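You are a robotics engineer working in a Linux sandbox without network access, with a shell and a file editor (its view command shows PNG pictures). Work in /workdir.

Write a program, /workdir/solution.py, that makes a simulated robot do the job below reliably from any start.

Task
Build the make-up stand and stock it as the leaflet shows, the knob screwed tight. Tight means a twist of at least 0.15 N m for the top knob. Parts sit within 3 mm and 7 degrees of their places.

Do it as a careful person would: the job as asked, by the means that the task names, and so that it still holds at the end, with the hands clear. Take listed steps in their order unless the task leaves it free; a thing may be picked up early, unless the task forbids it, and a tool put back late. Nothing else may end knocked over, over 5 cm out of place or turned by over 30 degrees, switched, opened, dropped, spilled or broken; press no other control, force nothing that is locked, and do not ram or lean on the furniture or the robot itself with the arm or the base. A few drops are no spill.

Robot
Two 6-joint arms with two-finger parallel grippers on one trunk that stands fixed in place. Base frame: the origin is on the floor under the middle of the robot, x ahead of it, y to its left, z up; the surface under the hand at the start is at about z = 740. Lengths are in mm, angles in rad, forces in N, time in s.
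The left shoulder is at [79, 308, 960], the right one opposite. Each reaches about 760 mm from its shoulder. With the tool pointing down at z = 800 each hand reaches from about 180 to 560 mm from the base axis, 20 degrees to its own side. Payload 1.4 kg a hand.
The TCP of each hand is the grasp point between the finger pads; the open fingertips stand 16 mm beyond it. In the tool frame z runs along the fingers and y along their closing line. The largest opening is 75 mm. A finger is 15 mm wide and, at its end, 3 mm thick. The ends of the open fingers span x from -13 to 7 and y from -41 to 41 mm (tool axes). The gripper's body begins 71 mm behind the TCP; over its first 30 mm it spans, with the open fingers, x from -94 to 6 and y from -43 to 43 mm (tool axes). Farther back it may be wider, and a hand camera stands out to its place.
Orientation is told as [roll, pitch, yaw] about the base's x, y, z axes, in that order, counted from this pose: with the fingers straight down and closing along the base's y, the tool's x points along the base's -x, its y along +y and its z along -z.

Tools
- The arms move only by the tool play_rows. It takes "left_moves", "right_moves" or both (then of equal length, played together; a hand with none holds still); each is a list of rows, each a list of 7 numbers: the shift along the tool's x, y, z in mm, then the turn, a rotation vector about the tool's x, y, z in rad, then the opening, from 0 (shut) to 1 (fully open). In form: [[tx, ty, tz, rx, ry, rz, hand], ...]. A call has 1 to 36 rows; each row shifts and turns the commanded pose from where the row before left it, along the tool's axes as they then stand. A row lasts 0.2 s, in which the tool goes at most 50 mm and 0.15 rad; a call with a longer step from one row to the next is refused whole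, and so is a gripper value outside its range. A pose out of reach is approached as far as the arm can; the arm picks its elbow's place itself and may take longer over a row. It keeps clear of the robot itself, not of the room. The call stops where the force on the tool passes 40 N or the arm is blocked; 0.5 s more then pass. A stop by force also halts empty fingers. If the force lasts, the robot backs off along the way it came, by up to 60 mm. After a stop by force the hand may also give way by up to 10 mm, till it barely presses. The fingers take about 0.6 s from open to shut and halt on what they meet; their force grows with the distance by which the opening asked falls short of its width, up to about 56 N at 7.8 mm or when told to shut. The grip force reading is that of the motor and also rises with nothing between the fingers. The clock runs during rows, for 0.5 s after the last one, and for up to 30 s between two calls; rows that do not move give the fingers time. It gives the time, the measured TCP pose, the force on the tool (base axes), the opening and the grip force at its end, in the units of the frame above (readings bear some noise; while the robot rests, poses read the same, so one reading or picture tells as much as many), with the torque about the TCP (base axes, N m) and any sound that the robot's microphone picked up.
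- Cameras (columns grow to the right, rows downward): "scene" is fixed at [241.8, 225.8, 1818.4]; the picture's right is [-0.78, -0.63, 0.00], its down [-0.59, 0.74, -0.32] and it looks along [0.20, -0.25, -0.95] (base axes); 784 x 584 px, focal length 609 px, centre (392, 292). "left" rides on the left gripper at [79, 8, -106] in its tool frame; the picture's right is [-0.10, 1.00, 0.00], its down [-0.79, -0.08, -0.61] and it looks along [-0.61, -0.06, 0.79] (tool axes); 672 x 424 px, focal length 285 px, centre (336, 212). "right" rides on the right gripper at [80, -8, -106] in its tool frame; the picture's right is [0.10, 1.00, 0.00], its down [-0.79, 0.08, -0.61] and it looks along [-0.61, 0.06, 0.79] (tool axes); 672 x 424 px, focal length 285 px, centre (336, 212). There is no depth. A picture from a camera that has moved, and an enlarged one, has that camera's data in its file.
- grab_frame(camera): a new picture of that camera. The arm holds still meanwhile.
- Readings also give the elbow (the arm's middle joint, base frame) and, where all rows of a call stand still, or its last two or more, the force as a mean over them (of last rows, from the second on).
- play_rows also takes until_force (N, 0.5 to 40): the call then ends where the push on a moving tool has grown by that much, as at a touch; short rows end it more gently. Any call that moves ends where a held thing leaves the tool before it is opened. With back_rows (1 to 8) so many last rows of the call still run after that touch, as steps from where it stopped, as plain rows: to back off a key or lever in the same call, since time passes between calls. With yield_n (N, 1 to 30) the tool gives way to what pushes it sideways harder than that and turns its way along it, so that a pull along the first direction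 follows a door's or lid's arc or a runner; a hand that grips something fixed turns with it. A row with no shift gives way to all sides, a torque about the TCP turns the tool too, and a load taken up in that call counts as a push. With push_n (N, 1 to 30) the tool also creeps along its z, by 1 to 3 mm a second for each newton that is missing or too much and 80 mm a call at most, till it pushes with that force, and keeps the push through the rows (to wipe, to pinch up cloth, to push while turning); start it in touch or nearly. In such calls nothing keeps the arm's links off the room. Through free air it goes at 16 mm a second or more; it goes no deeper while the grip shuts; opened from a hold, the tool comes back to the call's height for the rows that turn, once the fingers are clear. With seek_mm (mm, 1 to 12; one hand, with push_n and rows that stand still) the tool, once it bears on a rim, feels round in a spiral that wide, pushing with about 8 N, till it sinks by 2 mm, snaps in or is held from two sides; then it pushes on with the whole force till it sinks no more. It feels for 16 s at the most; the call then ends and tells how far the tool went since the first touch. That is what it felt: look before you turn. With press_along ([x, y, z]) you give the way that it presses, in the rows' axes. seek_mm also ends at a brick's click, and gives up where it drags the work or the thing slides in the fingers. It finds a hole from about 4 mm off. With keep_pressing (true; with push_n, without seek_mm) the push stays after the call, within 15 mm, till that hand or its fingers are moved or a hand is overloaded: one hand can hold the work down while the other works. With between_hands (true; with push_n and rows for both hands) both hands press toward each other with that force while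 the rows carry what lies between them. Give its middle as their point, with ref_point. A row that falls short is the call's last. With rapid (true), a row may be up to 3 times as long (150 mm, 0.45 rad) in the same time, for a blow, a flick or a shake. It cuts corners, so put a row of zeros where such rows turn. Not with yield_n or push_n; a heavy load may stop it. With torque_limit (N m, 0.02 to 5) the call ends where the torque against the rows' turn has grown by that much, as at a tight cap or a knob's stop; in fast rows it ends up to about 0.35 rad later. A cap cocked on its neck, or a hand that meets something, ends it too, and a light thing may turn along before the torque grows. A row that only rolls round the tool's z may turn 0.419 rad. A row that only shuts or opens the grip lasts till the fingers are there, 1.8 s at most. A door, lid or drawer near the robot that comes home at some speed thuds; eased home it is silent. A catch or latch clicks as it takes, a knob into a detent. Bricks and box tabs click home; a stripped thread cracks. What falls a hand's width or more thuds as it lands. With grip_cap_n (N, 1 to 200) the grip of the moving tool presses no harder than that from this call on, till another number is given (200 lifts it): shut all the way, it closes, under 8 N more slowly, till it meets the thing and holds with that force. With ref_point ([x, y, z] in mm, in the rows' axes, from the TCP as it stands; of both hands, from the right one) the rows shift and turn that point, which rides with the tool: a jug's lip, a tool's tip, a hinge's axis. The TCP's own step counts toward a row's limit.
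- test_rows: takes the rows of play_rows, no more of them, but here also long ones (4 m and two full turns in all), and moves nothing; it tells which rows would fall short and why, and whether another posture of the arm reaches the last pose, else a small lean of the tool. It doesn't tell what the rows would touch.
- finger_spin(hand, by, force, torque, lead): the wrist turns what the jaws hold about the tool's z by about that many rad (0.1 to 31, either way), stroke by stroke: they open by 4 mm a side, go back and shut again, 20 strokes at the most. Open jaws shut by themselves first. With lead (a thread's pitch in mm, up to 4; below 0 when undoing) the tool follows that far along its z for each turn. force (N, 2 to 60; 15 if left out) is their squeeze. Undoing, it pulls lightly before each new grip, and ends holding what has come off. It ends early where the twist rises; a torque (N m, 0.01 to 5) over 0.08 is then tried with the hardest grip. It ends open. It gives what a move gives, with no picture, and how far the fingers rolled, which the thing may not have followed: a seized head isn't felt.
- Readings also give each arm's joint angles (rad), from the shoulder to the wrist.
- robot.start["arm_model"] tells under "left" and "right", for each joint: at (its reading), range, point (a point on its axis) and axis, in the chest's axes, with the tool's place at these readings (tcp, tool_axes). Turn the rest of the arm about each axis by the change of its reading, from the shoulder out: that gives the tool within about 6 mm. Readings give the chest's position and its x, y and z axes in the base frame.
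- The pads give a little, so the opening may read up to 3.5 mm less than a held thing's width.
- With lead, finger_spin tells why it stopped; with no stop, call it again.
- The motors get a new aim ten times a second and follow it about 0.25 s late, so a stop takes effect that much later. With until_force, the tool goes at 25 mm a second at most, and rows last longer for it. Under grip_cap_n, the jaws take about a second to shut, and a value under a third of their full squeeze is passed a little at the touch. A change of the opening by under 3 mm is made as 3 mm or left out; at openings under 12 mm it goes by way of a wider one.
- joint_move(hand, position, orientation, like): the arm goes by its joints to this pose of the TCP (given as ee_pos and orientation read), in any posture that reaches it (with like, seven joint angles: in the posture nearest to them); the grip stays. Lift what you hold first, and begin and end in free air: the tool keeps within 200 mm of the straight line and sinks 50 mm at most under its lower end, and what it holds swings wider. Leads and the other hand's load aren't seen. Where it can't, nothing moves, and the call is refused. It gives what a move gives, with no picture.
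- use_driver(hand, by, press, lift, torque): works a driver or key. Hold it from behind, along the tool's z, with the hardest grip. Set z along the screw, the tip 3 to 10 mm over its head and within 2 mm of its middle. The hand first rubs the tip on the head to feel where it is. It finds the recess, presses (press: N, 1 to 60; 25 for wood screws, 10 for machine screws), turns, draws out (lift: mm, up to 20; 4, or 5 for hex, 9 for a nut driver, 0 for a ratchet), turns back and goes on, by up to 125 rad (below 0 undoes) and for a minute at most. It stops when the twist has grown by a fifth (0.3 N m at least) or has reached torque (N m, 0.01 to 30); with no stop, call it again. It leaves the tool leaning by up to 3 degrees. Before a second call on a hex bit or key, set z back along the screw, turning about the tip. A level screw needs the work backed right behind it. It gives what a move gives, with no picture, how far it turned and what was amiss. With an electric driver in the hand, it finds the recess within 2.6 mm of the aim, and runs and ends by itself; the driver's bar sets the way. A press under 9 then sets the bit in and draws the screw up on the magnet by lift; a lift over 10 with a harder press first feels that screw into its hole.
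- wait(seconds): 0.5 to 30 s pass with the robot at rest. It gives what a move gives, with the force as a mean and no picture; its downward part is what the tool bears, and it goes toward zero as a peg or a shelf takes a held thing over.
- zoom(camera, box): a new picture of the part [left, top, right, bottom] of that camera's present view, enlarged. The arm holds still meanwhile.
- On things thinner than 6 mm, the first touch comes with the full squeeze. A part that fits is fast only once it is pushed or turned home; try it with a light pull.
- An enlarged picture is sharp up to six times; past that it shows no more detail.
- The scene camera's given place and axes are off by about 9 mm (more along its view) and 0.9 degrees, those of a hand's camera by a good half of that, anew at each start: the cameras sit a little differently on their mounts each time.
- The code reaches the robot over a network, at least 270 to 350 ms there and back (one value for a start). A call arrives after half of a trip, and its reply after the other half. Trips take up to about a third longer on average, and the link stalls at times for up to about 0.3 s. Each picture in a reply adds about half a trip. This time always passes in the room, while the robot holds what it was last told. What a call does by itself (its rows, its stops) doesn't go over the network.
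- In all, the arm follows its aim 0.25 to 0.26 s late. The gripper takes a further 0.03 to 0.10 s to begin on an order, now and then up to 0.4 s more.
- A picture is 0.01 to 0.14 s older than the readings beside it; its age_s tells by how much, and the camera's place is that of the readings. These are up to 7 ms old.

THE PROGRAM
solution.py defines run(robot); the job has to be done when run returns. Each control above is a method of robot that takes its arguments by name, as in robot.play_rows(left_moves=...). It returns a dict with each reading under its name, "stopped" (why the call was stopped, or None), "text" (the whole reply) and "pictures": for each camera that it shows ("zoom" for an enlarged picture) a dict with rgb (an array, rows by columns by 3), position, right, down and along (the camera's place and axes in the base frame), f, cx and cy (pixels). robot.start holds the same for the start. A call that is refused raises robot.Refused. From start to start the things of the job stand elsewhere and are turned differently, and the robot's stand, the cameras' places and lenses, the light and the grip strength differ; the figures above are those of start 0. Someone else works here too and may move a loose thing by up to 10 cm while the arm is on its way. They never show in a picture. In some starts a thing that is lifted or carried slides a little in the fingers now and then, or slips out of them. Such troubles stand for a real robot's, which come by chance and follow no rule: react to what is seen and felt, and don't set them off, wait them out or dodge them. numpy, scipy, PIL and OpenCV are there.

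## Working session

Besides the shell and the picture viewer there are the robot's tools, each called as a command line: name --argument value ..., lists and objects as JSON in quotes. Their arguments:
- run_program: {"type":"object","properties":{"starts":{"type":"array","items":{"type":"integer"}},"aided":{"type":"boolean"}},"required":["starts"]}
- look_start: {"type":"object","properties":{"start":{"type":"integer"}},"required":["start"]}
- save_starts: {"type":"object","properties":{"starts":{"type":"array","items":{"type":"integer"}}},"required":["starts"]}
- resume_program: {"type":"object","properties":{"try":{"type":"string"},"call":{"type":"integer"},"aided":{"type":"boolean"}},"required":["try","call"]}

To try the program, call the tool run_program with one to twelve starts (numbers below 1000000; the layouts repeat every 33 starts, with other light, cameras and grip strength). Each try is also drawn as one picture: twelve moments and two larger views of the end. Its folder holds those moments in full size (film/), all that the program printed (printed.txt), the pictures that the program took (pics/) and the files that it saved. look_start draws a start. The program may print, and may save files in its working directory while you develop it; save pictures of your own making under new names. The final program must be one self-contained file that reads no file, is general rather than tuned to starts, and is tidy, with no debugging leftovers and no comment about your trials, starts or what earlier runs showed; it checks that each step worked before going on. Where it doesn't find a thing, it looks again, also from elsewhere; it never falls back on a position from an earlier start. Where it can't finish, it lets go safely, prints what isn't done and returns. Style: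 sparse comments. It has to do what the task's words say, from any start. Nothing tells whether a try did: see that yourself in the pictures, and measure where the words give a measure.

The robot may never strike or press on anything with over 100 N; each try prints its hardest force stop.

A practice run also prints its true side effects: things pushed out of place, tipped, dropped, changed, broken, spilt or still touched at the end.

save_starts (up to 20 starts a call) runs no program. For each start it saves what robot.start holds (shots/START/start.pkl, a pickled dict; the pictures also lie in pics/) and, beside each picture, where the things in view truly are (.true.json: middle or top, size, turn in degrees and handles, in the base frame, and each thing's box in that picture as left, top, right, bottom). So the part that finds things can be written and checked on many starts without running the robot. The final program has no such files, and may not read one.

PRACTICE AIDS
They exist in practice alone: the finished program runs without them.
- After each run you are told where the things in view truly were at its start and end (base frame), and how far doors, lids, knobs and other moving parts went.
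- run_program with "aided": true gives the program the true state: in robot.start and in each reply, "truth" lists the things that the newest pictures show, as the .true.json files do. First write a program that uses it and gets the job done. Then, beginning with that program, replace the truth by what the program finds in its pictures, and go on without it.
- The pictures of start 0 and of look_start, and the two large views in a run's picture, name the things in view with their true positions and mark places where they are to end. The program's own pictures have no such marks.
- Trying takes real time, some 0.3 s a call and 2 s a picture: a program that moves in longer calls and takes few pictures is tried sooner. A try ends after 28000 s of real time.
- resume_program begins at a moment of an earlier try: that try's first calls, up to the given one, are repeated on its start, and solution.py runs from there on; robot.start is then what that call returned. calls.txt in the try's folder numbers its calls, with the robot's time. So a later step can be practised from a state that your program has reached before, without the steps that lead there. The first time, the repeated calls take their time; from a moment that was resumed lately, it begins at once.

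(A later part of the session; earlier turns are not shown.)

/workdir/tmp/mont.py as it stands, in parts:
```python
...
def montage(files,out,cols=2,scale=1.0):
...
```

```bash
cd /workdir; sed -n 251,561p src/job.py
```

```text
        def hidden(T):
            pts, radii = link_balls(forward(name, solve(name, T)[0]))
            along = rays @ (pts - eye).T
            return (((pts - eye) ** 2).sum(1) - along ** 2 < (radii + 10) ** 2).any(1).sum()

        return sorted((pose(tool_axes(s * a, 0), shoulder(name) + rz(s * a) @ (r, 0, 30))
                       for r in (230, 280) for a in np.array([45, 65, 85, 105]) * DEG if r * np.sin(a) < 265), key=hidden)

    def held(self, arm):
        return [t for t in self.world.things if t.rides(arm.hand.tool)]

    def holds(self, arm):
        return bool(self.held(arm)) and arm.hand.gap > max(arm.grasp.width - 12, 1.5)

    def load(self, arm):
        return np.vstack([np.zeros((0, 3))] + [apply(t.within(arm.hand.tool)[0], t.shape.skin) for t in self.held(arm)])

    def go(self, arm, T, gap=None, short=False):
        """Takes the hand through free air to T, with the other one out of the way."""
        for name in self.busy - {arm.name}:
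            self.park(self.arms[name])
        self.busy.add(arm.name)
        self.fly(arm, T, gap, short)

    def fly(self, arm, T, gap=None, short=False):
        """With short, it stops before the way gets narrow."""
        arm.sync()
        held, load = self.held(arm), self.load(arm)
        widest = round(max(arm.hand.gap, gap or 0))
        goal, margin = solve(arm.name, T)
        way = self.plan.route(arm.name, solve(arm.name, arm.pose())[0], goal, widest, held, load) if margin > -0.06 else None
        if way is None:
            raise Trouble("no free way")
        clear = self.plan.room(arm.name, way, widest, held, load)
        end = max(np.flatnonzero(clear > 14), default=0) + 1 if short else len(way)
        arm.lead = np.zeros(6)
        arm.gap = arm.gap if gap is None else float(np.clip(gap, 0, 75))
        if end > 1:
            arm.follow(way[:end], clear[:end])

    def park(self, arm):
        if arm.name in self.busy:
            self.fly(arm, self.rests[arm.name][0])
            self.busy.discard(arm.name)

    def overlook(self, name, point, height):
        """Looks at a point with the hand's camera, from this far above it; gives the picture."""
        arm, out = self.arms[name], (point - shoulder(name)) * (1, 1, 0)
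        for lean in np.array([15, 28, 40, 50]) * DEG:
            T = pose(tool_axes(np.arctan2(out[1], out[0]), lean))
            eye = point + height * (UP - np.tan(lean + 0.38) * out / norm(out))
            T[:3, 3] = eye - (T @ arm.hand.eye.T)[:3, 3]
            q, margin = solve(name, T)
            if margin > 0.1 and self.plan.room(name, q[None], 12)[0] > 35:
                self.go(arm, T, 12)
                return self.world.picture(name)

    def inspect(self, name, point, height):
        view = self.overlook(name, np.asarray(point, float), height)
        if view:
            self.world.look(view)
            self.world.discover([(view, (230, -620), (830, 620))])
        return view

    def glance(self, arm, thing):
        around = apply(thing.pose(), thing.shape.skin * 1.2) + np.resize(CUBE, (100, 3)) * 12
        return self.world.look(self.world.picture(arm.name, around), [thing])

    def scan(self):
        for arm in self.arms.values():
            self.park(arm)
        self.world.scan_table()

    def search(self):
        """Looks for what is missing with the hands' cameras: where it was last, then all over the table."""
        places = [(*t.middle()[:2], TABLE) for t in self.world.things if t.lost]
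        for point in places + [(x, y, TABLE) for y in (380, 100, -100, -380) for x in (420, 600)]:
            if set(self.world.missing()) - {"leaflet"}:
                any(self.inspect("left" if point[1] > 0 else "right", point, height) for height in (280, 200))

    def survey(self):
        """Finds the things; each arm then looks at some of them, which tells how it truly stands."""
        world = self.world
        self.scan()
        for name, kind in (("right", "small tier"), ("left", "large tier")):
            for kind, y, height in ((kind, 220 * SIDE[name], 300), ("base", 0, 190)):
                known = world.all(kind)
                if self.inspect(name, known[0].middle() if known else (520, y, TABLE), height) and kind == "base" and world.all(kind):
                    self.glance(self.arms[name], world.one(kind))
        self.search()
        if not all(world.all(kind) for kind in ("base", "large tier", "small tier", "rack")):
            raise Trouble("parts of the stand are not to be found")
        self.plan.mark_ground()
        self.seats = {kind: seats(world, kind) for kind in ORDER}

    def take(self, move):
        world, arm, thing, grasp = self.world, self.arms[move.hand], move.thing, move.grasp
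        hold, gap = inv(thing.pose()) @ move.pick, grasp.width + 2 * grasp.spare

        def aim(back):
            return backed(thing.pose() @ hold, back)

        self.go(arm, aim(BACK), gap)
        seen = world.look(world.picture(arm.name))
        self.say("seen", thing in seen, offset(move.pick, aim(0))[:3])
        if thing.missed and not self.glance(arm, thing) and thing.root() not in seen:
            world.lose(thing.root())
            raise Trouble("it is gone")
        if norm(offset(move.pick, aim(0)) * (1, 1, 1, 90, 90, 90 if thing.shape.period else 0)) > 15 \
                or self.plan.hand_room(aim(np.array([0, 14, 30.0])), gap, [thing]).min() < 0:
            return False
        arm.trim()
        arm.slide(aim(30), pace=8, still=1)
        self.glance(arm, thing)
        if norm(arm.pose()[:3, 3] - aim(30)[:3, 3]) > 15:
            raise Trouble("it has moved")
        arm.trim()
        arm.slide(aim(0), pace=8, still=1)
        for _ in range(3):
            miss = offset(aim(0), arm.pose())
            self.say("at grasp", miss[:3], np.degrees(miss[3:]))
            if norm(miss * (0.8, 1.3, 0.8, 40, 20, 30 if thing.shape.period else 0)) < 2.4:
                break
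            arm.trim(0.8)
            arm.slide(aim(11), aim(0), pace=6, still=2)
        before = offset(hold, inv(thing.pose()) @ arm.pose())
        if norm(before[:3]) > 7:
            raise Trouble("the fingers are held up")
        arm.grip(0)
        self.say("gap", arm.hand.gap, "of", grasp.width)
        if not max(grasp.width - 4, 1.5) < arm.hand.gap < grasp.width + 3:
            arm.grip(gap)
            raise Trouble("the grip is amiss")
        thing.reset(arm.hand.tool, inv(nudge(hold, before * (1, 0, 1, 0, 1, 0))), np.zeros(6))
        thing.loosen((1.2, 0.5, 1.2, 0.02, 0.025, 0.02), inv(thing.T))
        thing.seat, arm.grasp = None, grasp._replace(T=hold)
        arm.withdraw(raised(arm.pose(), LIFT), 7)
        if thing.kind != "base":
            self.glance(arm, thing)
        return True

    def put(self, arm, thing, seat):
        grasp = arm.grasp._replace(T=inv(thing.T))
        score = self.plan.places(thing, arm.name, grasp, seat)[1]
        if score.max() == -np.inf:
            score = self.plan.places(thing, arm.name, arm.grasp, seat)[1]
        if score.max() == -np.inf:
            raise Trouble("there is no room for the hand")
        fitting = Fitting(self, arm, thing, seat, seat.T @ turns(thing.shape)[score.argmax()])
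        if "tier" in thing.kind and seat.parent:
            self.peek(arm, fitting)
        self.go(arm, fitting.aim(seat.mouth + HOVER), short=True)
        thing.loosen(SLIP, inv(thing.T))
        fitting.look(whole=True)
        if norm(fitting.miss()[:3] - (seat.mouth + HOVER) * UP) > 12:
            self.go(arm, fitting.aim(seat.mouth + HOVER))
        try:
            self.fit(fitting)
        except Trouble:
            if self.holds(arm):
                arm.lead = np.zeros(6)
                arm.slide(raised(arm.pose(), max(seat.mouth + 2 * HOVER - fitting.height(), HOVER)), pace=4)
            raise
        self.let_go(arm, thing, seat)
        miss, up = fitting.miss(), 8 if thing.kind == "knob" else 0
        self.say("put", miss[:3], np.degrees(miss[3:]))
        if thing.missed and not self.glance(arm, thing):
            self.world.lose(thing)
        elif seat.parent and norm(miss[:2]) < 4 and abs(miss[2] - up) < 2.5 and norm(miss[3:5]) < 0.1:
            thing.constrain(seat.parent, raised(fitting.goal, up), (0.5, 0.5, 0.4 + up, 0.01, 0.01, 0.03 + up))
            thing.seat = seat if seat in self.seats[thing.kind] else None

    def fit(self, fitting):
        kind, seat = fitting.thing.kind, fitting.seat
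        if not seat.parent:
            fitting.line_up(0)
        elif kind == "knob":
            return fitting.thread()
        else:
            for top in (seat.mouth, seat.mouth - 15) if "tier" in kind else (seat.mouth,):
                fitting.enter(top)
        fitting.lower()

    def peek(self, arm, fitting):
        """A tier will hide the stand, so the camera first looks past its rim."""
        tier, base, best = fitting.thing, fitting.seat.parent, []
        hover = fitting.aim(fitting.seat.mouth + HOVER + 15)
        shown = base if tier.kind == "large tier" else self.world.one("large tier")
        for T in pose(None, rz(np.arange(12) * np.pi / 6) @ (115, 0, 0)) @ hover:
            (q, margin), V = solve(arm.name, T), inv(T @ arm.hand.eye.T)
            if margin > 0.05 and self.plan.room(arm.name, q[None], round(arm.hand.gap), [tier], self.load(arm))[0] > 20:
                edges = seen_edges(self.world.lenses[arm.name], shown.shape, V @ shown.pose(), [(tier.shape, V @ T @ tier.T, 3)])
                best.append((len(edges) - norm(T[:3, 3] - arm.pose()[:3, 3]) / 5, T))
        if best:
            self.go(arm, max(best, key=lambda b: b[0])[1])
            fitting.look(whole=True)

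    def let_go(self, arm, thing, seat):
        thing.attach(seat.parent)
        arm.grip(self.plan.opening(arm.pose(), thing, arm.grasp))
        arm.withdraw(backed(arm.pose(), BACK), 9)
        thing.loosen((1, 1, 1.2, 0.02, 0.02, 0.02))
        if seat.parent:
            thing.root().loosen(2 * NUDGED)
        else:
            self.world.ground(thing)
        self.world.look(self.world.picture(arm.name), [t for t in self.world.things if t.rides(thing.root())])

    def shift_stand(self, arm, base, seat):
        """Carries the stand by its post, just clear of the table."""
        start = raised(base.pose(), TABLE - base.pose()[2, 3])
        steps = glide(pose(rz(heading(start)), start[:3, 3]), seat.T, 8) @ inv(base.T)
        arm.trim()
        arm.slide(*raised(steps, 12), pace=12, still=1)
        arm.trim()
        arm.slide(raised(steps[-1], -1), pace=4)
        arm.lead = np.zeros(6)
        arm.slide(arm.pose(), pace=5, still=1)
        self.let_go(arm, base, seat)

    def set_down(self, arm):
        """Frees the hand: at a clear place if it can, else right where it is."""
        thing = self.held(arm)[0].root()
        stops = [] if thing.kind == "base" else self.plan.stops(thing)
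        for stop in sorted(stops, key=lambda s: -self.plan.places(thing, arm.name, arm.grasp, s)[1].max())[:2]:
            with suppress(Trouble):
                if self.holds(arm):
                    self.put(arm, thing, stop)
        if self.holds(arm):
            free = arm.push
            while apply(thing.pose(), thing.shape.skin)[:, 2].min() > TABLE + 1 and arm.push < free + 6 and self.holds(arm):
                arm.slide(raised(arm.pose(), -4), pace=4, still=1)
            self.let_go(arm, thing, Seat(None, thing.pose(), 0))

    def recover(self):
        """Gets the hands free and clear after a mishap, and looks what has become of the things."""
        for arm in (self.arms[name] for name in sorted(self.busy)):
            with suppress(Trouble):
                if self.holds(arm):
                    self.set_down(arm)
            with suppress(Trouble):
                for thing in self.held(arm)[:1]:
                    self.world.lose(thing.root())
                gap = round(min(arm.hand.gap + 8, 75))
                if self.plan.hand_room(arm.pose()[None], gap, ())[0] < 15:
                    arm.grip(gap)
                    arm.withdraw(backed(arm.pose(), 40), 8)
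                self.world.look(self.world.picture(arm.name))
        with suppress(Trouble):
            self.scan()

    def step(self, kind):
        """Makes one move toward getting the things of a kind into their seats."""
        world = self.world
        world.watch_table()
        if any(t.missed > 1 and t.parent is None for t in world.things):
            self.scan()
        things = [t for t in world.all(kind) if t.seat is None and not t.lost]
        if not things or any(t.lost for t in world.things):
            self.search()
            things = [t for t in world.all(kind) if t.seat is None and not t.lost]
        move = things and self.plan.next_move(things, self.free_seats(kind))
        if not move:
            raise Trouble("it is out of reach" if things else "it is not to be found")
        self.say("MOVE", move.thing.kind, move.thing.pose()[:2, 3], move.hand, "lean %.0f" % np.degrees(np.pi - tilt(move.grasp.T)),
                 "score %.0f" % move.score, "to", seat_pose(move.seat)[:3, 3])
        self.plan.failed.append(move)
        if self.take(move):
            (self.shift_stand if move.thing.kind == "base" else self.put)(self.arms[move.hand], move.thing, move.seat)
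        self.plan.failed.pop()

    def free_seats(self, kind):
        return [s for s in self.seats[kind] if all(t.seat is not s for t in self.world.things)]

    def done(self, kind):
        return bool(self.seats) and not self.free_seats(kind) and (self.tight or kind != "knob")

    def fill(self, kind):
        troubles = 0
        for _ in range(10 + 4 * len(self.seats[kind])):
            if self.done(kind):
                return
            self.mark()
            try:
                if self.free_seats(kind):
                    self.step(kind)
                else:
                    Screwing(self).run()
                    self.tight = True
            except Trouble as trouble:
                self.say("TROUBLE", trouble)
                self.recover()
                troubles += 1
                if troubles > 5:
                    raise Trouble(f"{kind}: {trouble}")
        if not self.done(kind):
            raise Trouble(f"{kind}: it does not stay in its seat")

    def build(self):
        if not self.seats:
            self.survey()
        for kind in ORDER:
            self.fill(kind)

    def finish(self):
        for arm in self.arms.values():
            with suppress(Trouble):
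                self.park(arm)
        undone = [kind for kind in ORDER if not self.done(kind)]
        print("Not done: " + ", ".join(undone) if undone else "The stand is built and stocked, and its knob is tight.")
```

```bash
cd /workdir; cat solution.py; grep -n -E "DROP|^pic" runs/026_start14/log.txt | cut -c1-260; ls runs/026_start14 runs/026_start14/ck; cat tmp/i2.py; cat tmp/mont.py; cat src/draw.py; nproc
```

```text
import sys;sys.path.insert(0,'/workdir/src')
from rig import *
def drop(j,thing,turn,up):
    o=j.plan.options([thing])
    (name,k),takes=max(o.items(),key=lambda kv:kv[1][0][1])
    m=Move(0,thing,None,name,GRASPS[thing.kind][k],takes[0][2]);j.say('DROP',thing.kind,thing.middle())
    if not j.take(m): return
    a=j.arms[name];T=raised(a.pose(),up);T2=pose(expm(np.array(turn)*DEG)@T[:3,:3],T[:3,3])
    a.slide(T,T2,pace=25,still=1);a.grip(60);j.world.lose(thing);a.slide(raised(a.pose(),50),pace=25)
    for h in (280,190):
        v=j.overlook(name,np.r_[thing.middle()[:2],TABLE],h)
        if v: j.world.look(v);j.say('pic',ST['pics'],thing.kind,[ (x['name'],x['centre']) for x in (ST['truth']['things'] if isinstance(ST['truth'],dict) else ST['truth']) if x['name']==NM.get(thing.kind,'top knob') ])
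    j.mark()
def near(j,kind,p): return min([t for t in j.world.all(kind) if not t.lost],key=lambda t:norm(t.middle()[:2]-p))
def body(j):
    for kind,p,turn,up in (('jar',(376,305),(0,-50,0),10),('varnish',(660,36),(15,0,0),10),('lipstick',(437,-312),(0,-15,0),10),('knob',(620,-330),(40,0,0),10),('varnish',(314,188),(0,-20,0),10),('lipstick',(411,-153),(10,-10,0),10)):
        try: drop(j,near(j,kind,p),turn,up)
        except Trouble as t: log('TROUBLE',t)
    for p,to in (((472,98),(450,399,860)),((427,46),(520,260,830))):
        try:
            t=near(j,'panel',p);o=j.plan.options([t]);(name,k),takes=max(((k,v) for k,v in o.items() if k[0]=='left'),key=lambda kv:kv[1][0][1])
            j.take(Move(0,t,None,name,GRASPS['panel'][k],takes[0][2]));a=j.arms[name]
            j.go(a,pose(tool_axes(0.3,0.3),to));a.grip(40);j.world.lose(t);a.slide(raised(a.pose(),50),pace=25)
            for h in (280,190):
                v=j.overlook(name,np.r_[t.middle()[:2],TABLE],h)
                if v: j.world.look(v);j.say('pic',ST['pics'],'panel')
        except Trouble as t: log('TROUBLE',t)
    j.mark()
    for a in j.arms.values(): j.park(a)
    j.world.picture('scene',(520,0,760)+CUBE*(250,480,20));j.mark()
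def run(robot): start(robot,body,resume=('024_start14',212))
1:## c212 t415 DROP jar [372.6 304.  759.1]
23:## c227 t440 DROP varnish [655.5  31.4 774. ]
48:## c244 t466 DROP lipstick [ 428.5 -315.4  776. ]
71:## c260 t494 DROP knob [ 632.8 -349.   755. ]
95:## c276 t519 DROP varnish [308.5 184.9 774. ]
114:## c289 t544 DROP lipstick [ 399.5 -158.5  775.9]
runs/026_start14:
calls.txt
ck
film
film.png
lay.pkl
log.txt
ov
pics
printed.txt
snap
solution.py

runs/026_start14/ck:
227.pkl
244.pkl
260.pkl
276.pkl
289.pkl
303.pkl
334.pkl
336.pkl
import sys;sys.path.insert(0,'/workdir/src');sys.path.insert(0,'/workdir/tmp')
from rig import *
from mont import montage
def snap(run,n):
    w,cam,pic,white,grey=pickle.load(open(f'/workdir/runs/{run}/snap/{n:03d}.pkl','rb'))
    class L: pass
    for k in w.lenses: w.lenses[k]=L();w.lenses[k].white=white;w.lenses[k].grey=grey;w.lenses[k].f=609 if k=='scene' else 285
    for t in w.things: t.shape=SHAPES[t.kind]
    w.__class__=World;v=w.view(cam,pic);v.grey=grey
    return w,v
def crop(v,T,lines,half=70,k=4):
    im=np.ascontiguousarray(cv2.resize(v.rgb[:,:,::-1],None,fx=k,fy=k,interpolation=cv2.INTER_CUBIC));al=[]
    for pts,c in lines:
        uv=(v.project(apply(T,pts))+.5)*k-.5;al.append(uv);cv2.polylines(im,[np.int32(uv*16)],True,c,1,cv2.LINE_AA,4)
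    c=np.vstack(al).mean(0).astype(int);h=half*k
    return cv2.copyMakeBorder(im,h,h,h,h,0)[c[1]:c[1]+2*h,c[0]:c[0]+2*h]
def ring(r,z): return rz(np.arange(40)*np.pi/20)[:,:,0]*r+z*UP
def sq(h,z): return np.array([(h,h,z),(h,-h,z),(-h,-h,z),(-h,h,z)],float)
if __name__=='__main__':
    ims=[]
    for n in(24,28,34):
        w,v=snap('011_start0',n);t=w.one('large tier');w.measure(v,t);T=t.within(v.eye)[0]
        ims.append(crop(v,T,[(sq(6,104),(0,255,0)),(sq(6,106),(255,0,0)),(ring(4,118),(0,255,0)),(ring(4,120),(255,0,0))],70 if n>24 else 35,4 if n>24 else 8))
    montage(ims,'a.png',3)
import sys,cv2,numpy as np
def montage(files,out,cols=2,scale=1.0):
    ims=[cv2.imread(f) if isinstance(f,str) else f for f in files]
    ims=[cv2.resize(i,None,fx=scale,fy=scale,interpolation=cv2.INTER_AREA) if scale!=1 else i for i in ims]
    h=max(i.shape[0] for i in ims);w=max(i.shape[1] for i in ims)
    rows=(len(ims)+cols-1)//cols
    M=np.zeros((rows*h,cols*w,3),np.uint8)
    for k,i in enumerate(ims):
        M[k//cols*h:k//cols*h+i.shape[0],k%cols*w:k%cols*w+i.shape[1]]=i
    cv2.imwrite(out,M)
if __name__=='__main__':
    montage(sys.argv[4:],sys.argv[1],int(sys.argv[2]),float(sys.argv[3]))
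from vis import *
def overlay(view,items,scale=1,base=None):
    img=cv2.resize(view.rgb[:,:,::-1],None,fx=scale,fy=scale,interpolation=cv2.INTER_CUBIC) if base is None else base
    img=np.ascontiguousarray(img)
    for it in items:
        shape,T=it[:2];screens=it[2] if len(it)>2 else ()
        E=seen_edges(view,shape,T,screens)
        if not len(E): continue
        P,uv,n,off,w=match(view,E,T,2,1.0)
        for p,o,k in zip(uv,off,w):
            q=((p+0.5)*scale-0.5)*16
            cv2.circle(img,(int(q[0]),int(q[1])),18,(0,255,0) if abs(o)<1.2 and k>0.12 else (0,0,255),-1,cv2.LINE_AA,4)
    return img
2
```

```bash
cd /workdir; grep -n -E "## .* pic|TROUBLE" runs/026_start14/log.txt | cut -c1-330; ls runs/026_start14/snap | tr '\n' ' '
```

```text
21:## c227 t440 pic 86 jar [('night cream jar', [354.0, 303.0, 759.0]), ('night cream jar', [360.0, 92.0, 759.0])]
43:## c242 t463 pic 90 varnish [('nail varnish bottle', [654.0, 51.0, 774.0]), ('nail varnish bottle', [388.0, -202.0, 774.0]), ('nail varnish bottle', [483.0, -288.0, 774.0])]
46:## c244 t466 pic 91 varnish [('nail varnish bottle', [654.0, 51.0, 774.0]), ('nail varnish bottle', [388.0, -202.0, 774.0]), ('nail varnish bottle', [483.0, -288.0, 774.0]), ('nail varnish bottle', [314.0, 188.0, 774.0])]
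66:## c258 t491 pic 95 lipstick [('navy lipstick', [468.0, -406.0, 751.0]), ('navy lipstick', [332.0, -222.0, 776.0]), ('navy lipstick', [411.0, -153.0, 776.0])]
69:## c260 t494 pic 96 lipstick [('navy lipstick', [468.0, -406.0, 751.0]), ('navy lipstick', [332.0, -222.0, 776.0]), ('navy lipstick', [411.0, -153.0, 776.0])]
90:## c274 t516 pic 100 knob []
93:## c276 t519 pic 101 knob []
132:## c303 t568 pic 108 lipstick [('navy lipstick', [468.0, -406.0, 751.0]), ('navy lipstick', [332.0, -222.0, 776.0]), ('navy lipstick', [183.0, -75.0, 56.0])]
151:## c317 t599 pic 112 panel
154:## c319 t602 pic 113 panel
171:## c332 t624 pic 117 panel
174:## c334 t626 pic 118 panel
083.pkl 084.pkl 085.pkl 086.pkl 087.pkl 088.pkl 089.pkl 090.pkl 091.pkl 092.pkl 093.pkl 094.pkl 095.pkl 096.pkl 097.pkl 098.pkl 099.pkl 100.pkl 101.pkl 102.pkl 103.pkl 104.pkl 105.pkl 106.pkl 107.pkl 108.pkl 109.pkl 110.pkl 111.pkl 112.pkl 113.pkl 114.pkl 115.pkl 116.pkl 117.pkl 118.pkl 119.pkl 
```

```bash
cd /workdir; python - <<'E'
import sys;sys.path.insert(0,'tmp')
from mont import montage
montage([f'runs/026_start14/ov/{n:03d}.jpg' for n in (86,95,96,100,101,108,112,113,117,118,119)],'a.png',3,0.9)
E
```

```text
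[ WARN:0@0.017] global loadsave.cpp:275 findDecoder imread_('runs/026_start14/ov/119.jpg'): can't open/read file: check file path/integrity
Traceback (most recent call last):
  File "<stdin>", line 3, in <module>
  File "/workdir/tmp/mont.py", line 4, in montage
    ims=[cv2.resize(i,None,fx=scale,fy=scale,interpolation=cv2.INTER_AREA) if scale!=1 else i for i in ims]
         ~~~~~~~~~~^^^^^^^^^^^^^^^^^^^^^^^^^^^^^^^^^^^^^^^^^^^^^^^^^^^^^^^
cv2.error: OpenCV(4.12.0) /io/opencv/modules/imgproc/src/resize.cpp:4208: error: (-215:Assertion failed) !ssize.empty() in function 'resize'
```

```bash
cd /workdir; python - <<'E'
import sys;sys.path.insert(0,'tmp')
from mont import montage
montage([f'runs/026_start14/ov/{n:03d}.jpg' for n in (86,95,96,100,101,108,112,113,117,118)],'a.png',3,0.9)
E
```

```text
(no output)
```

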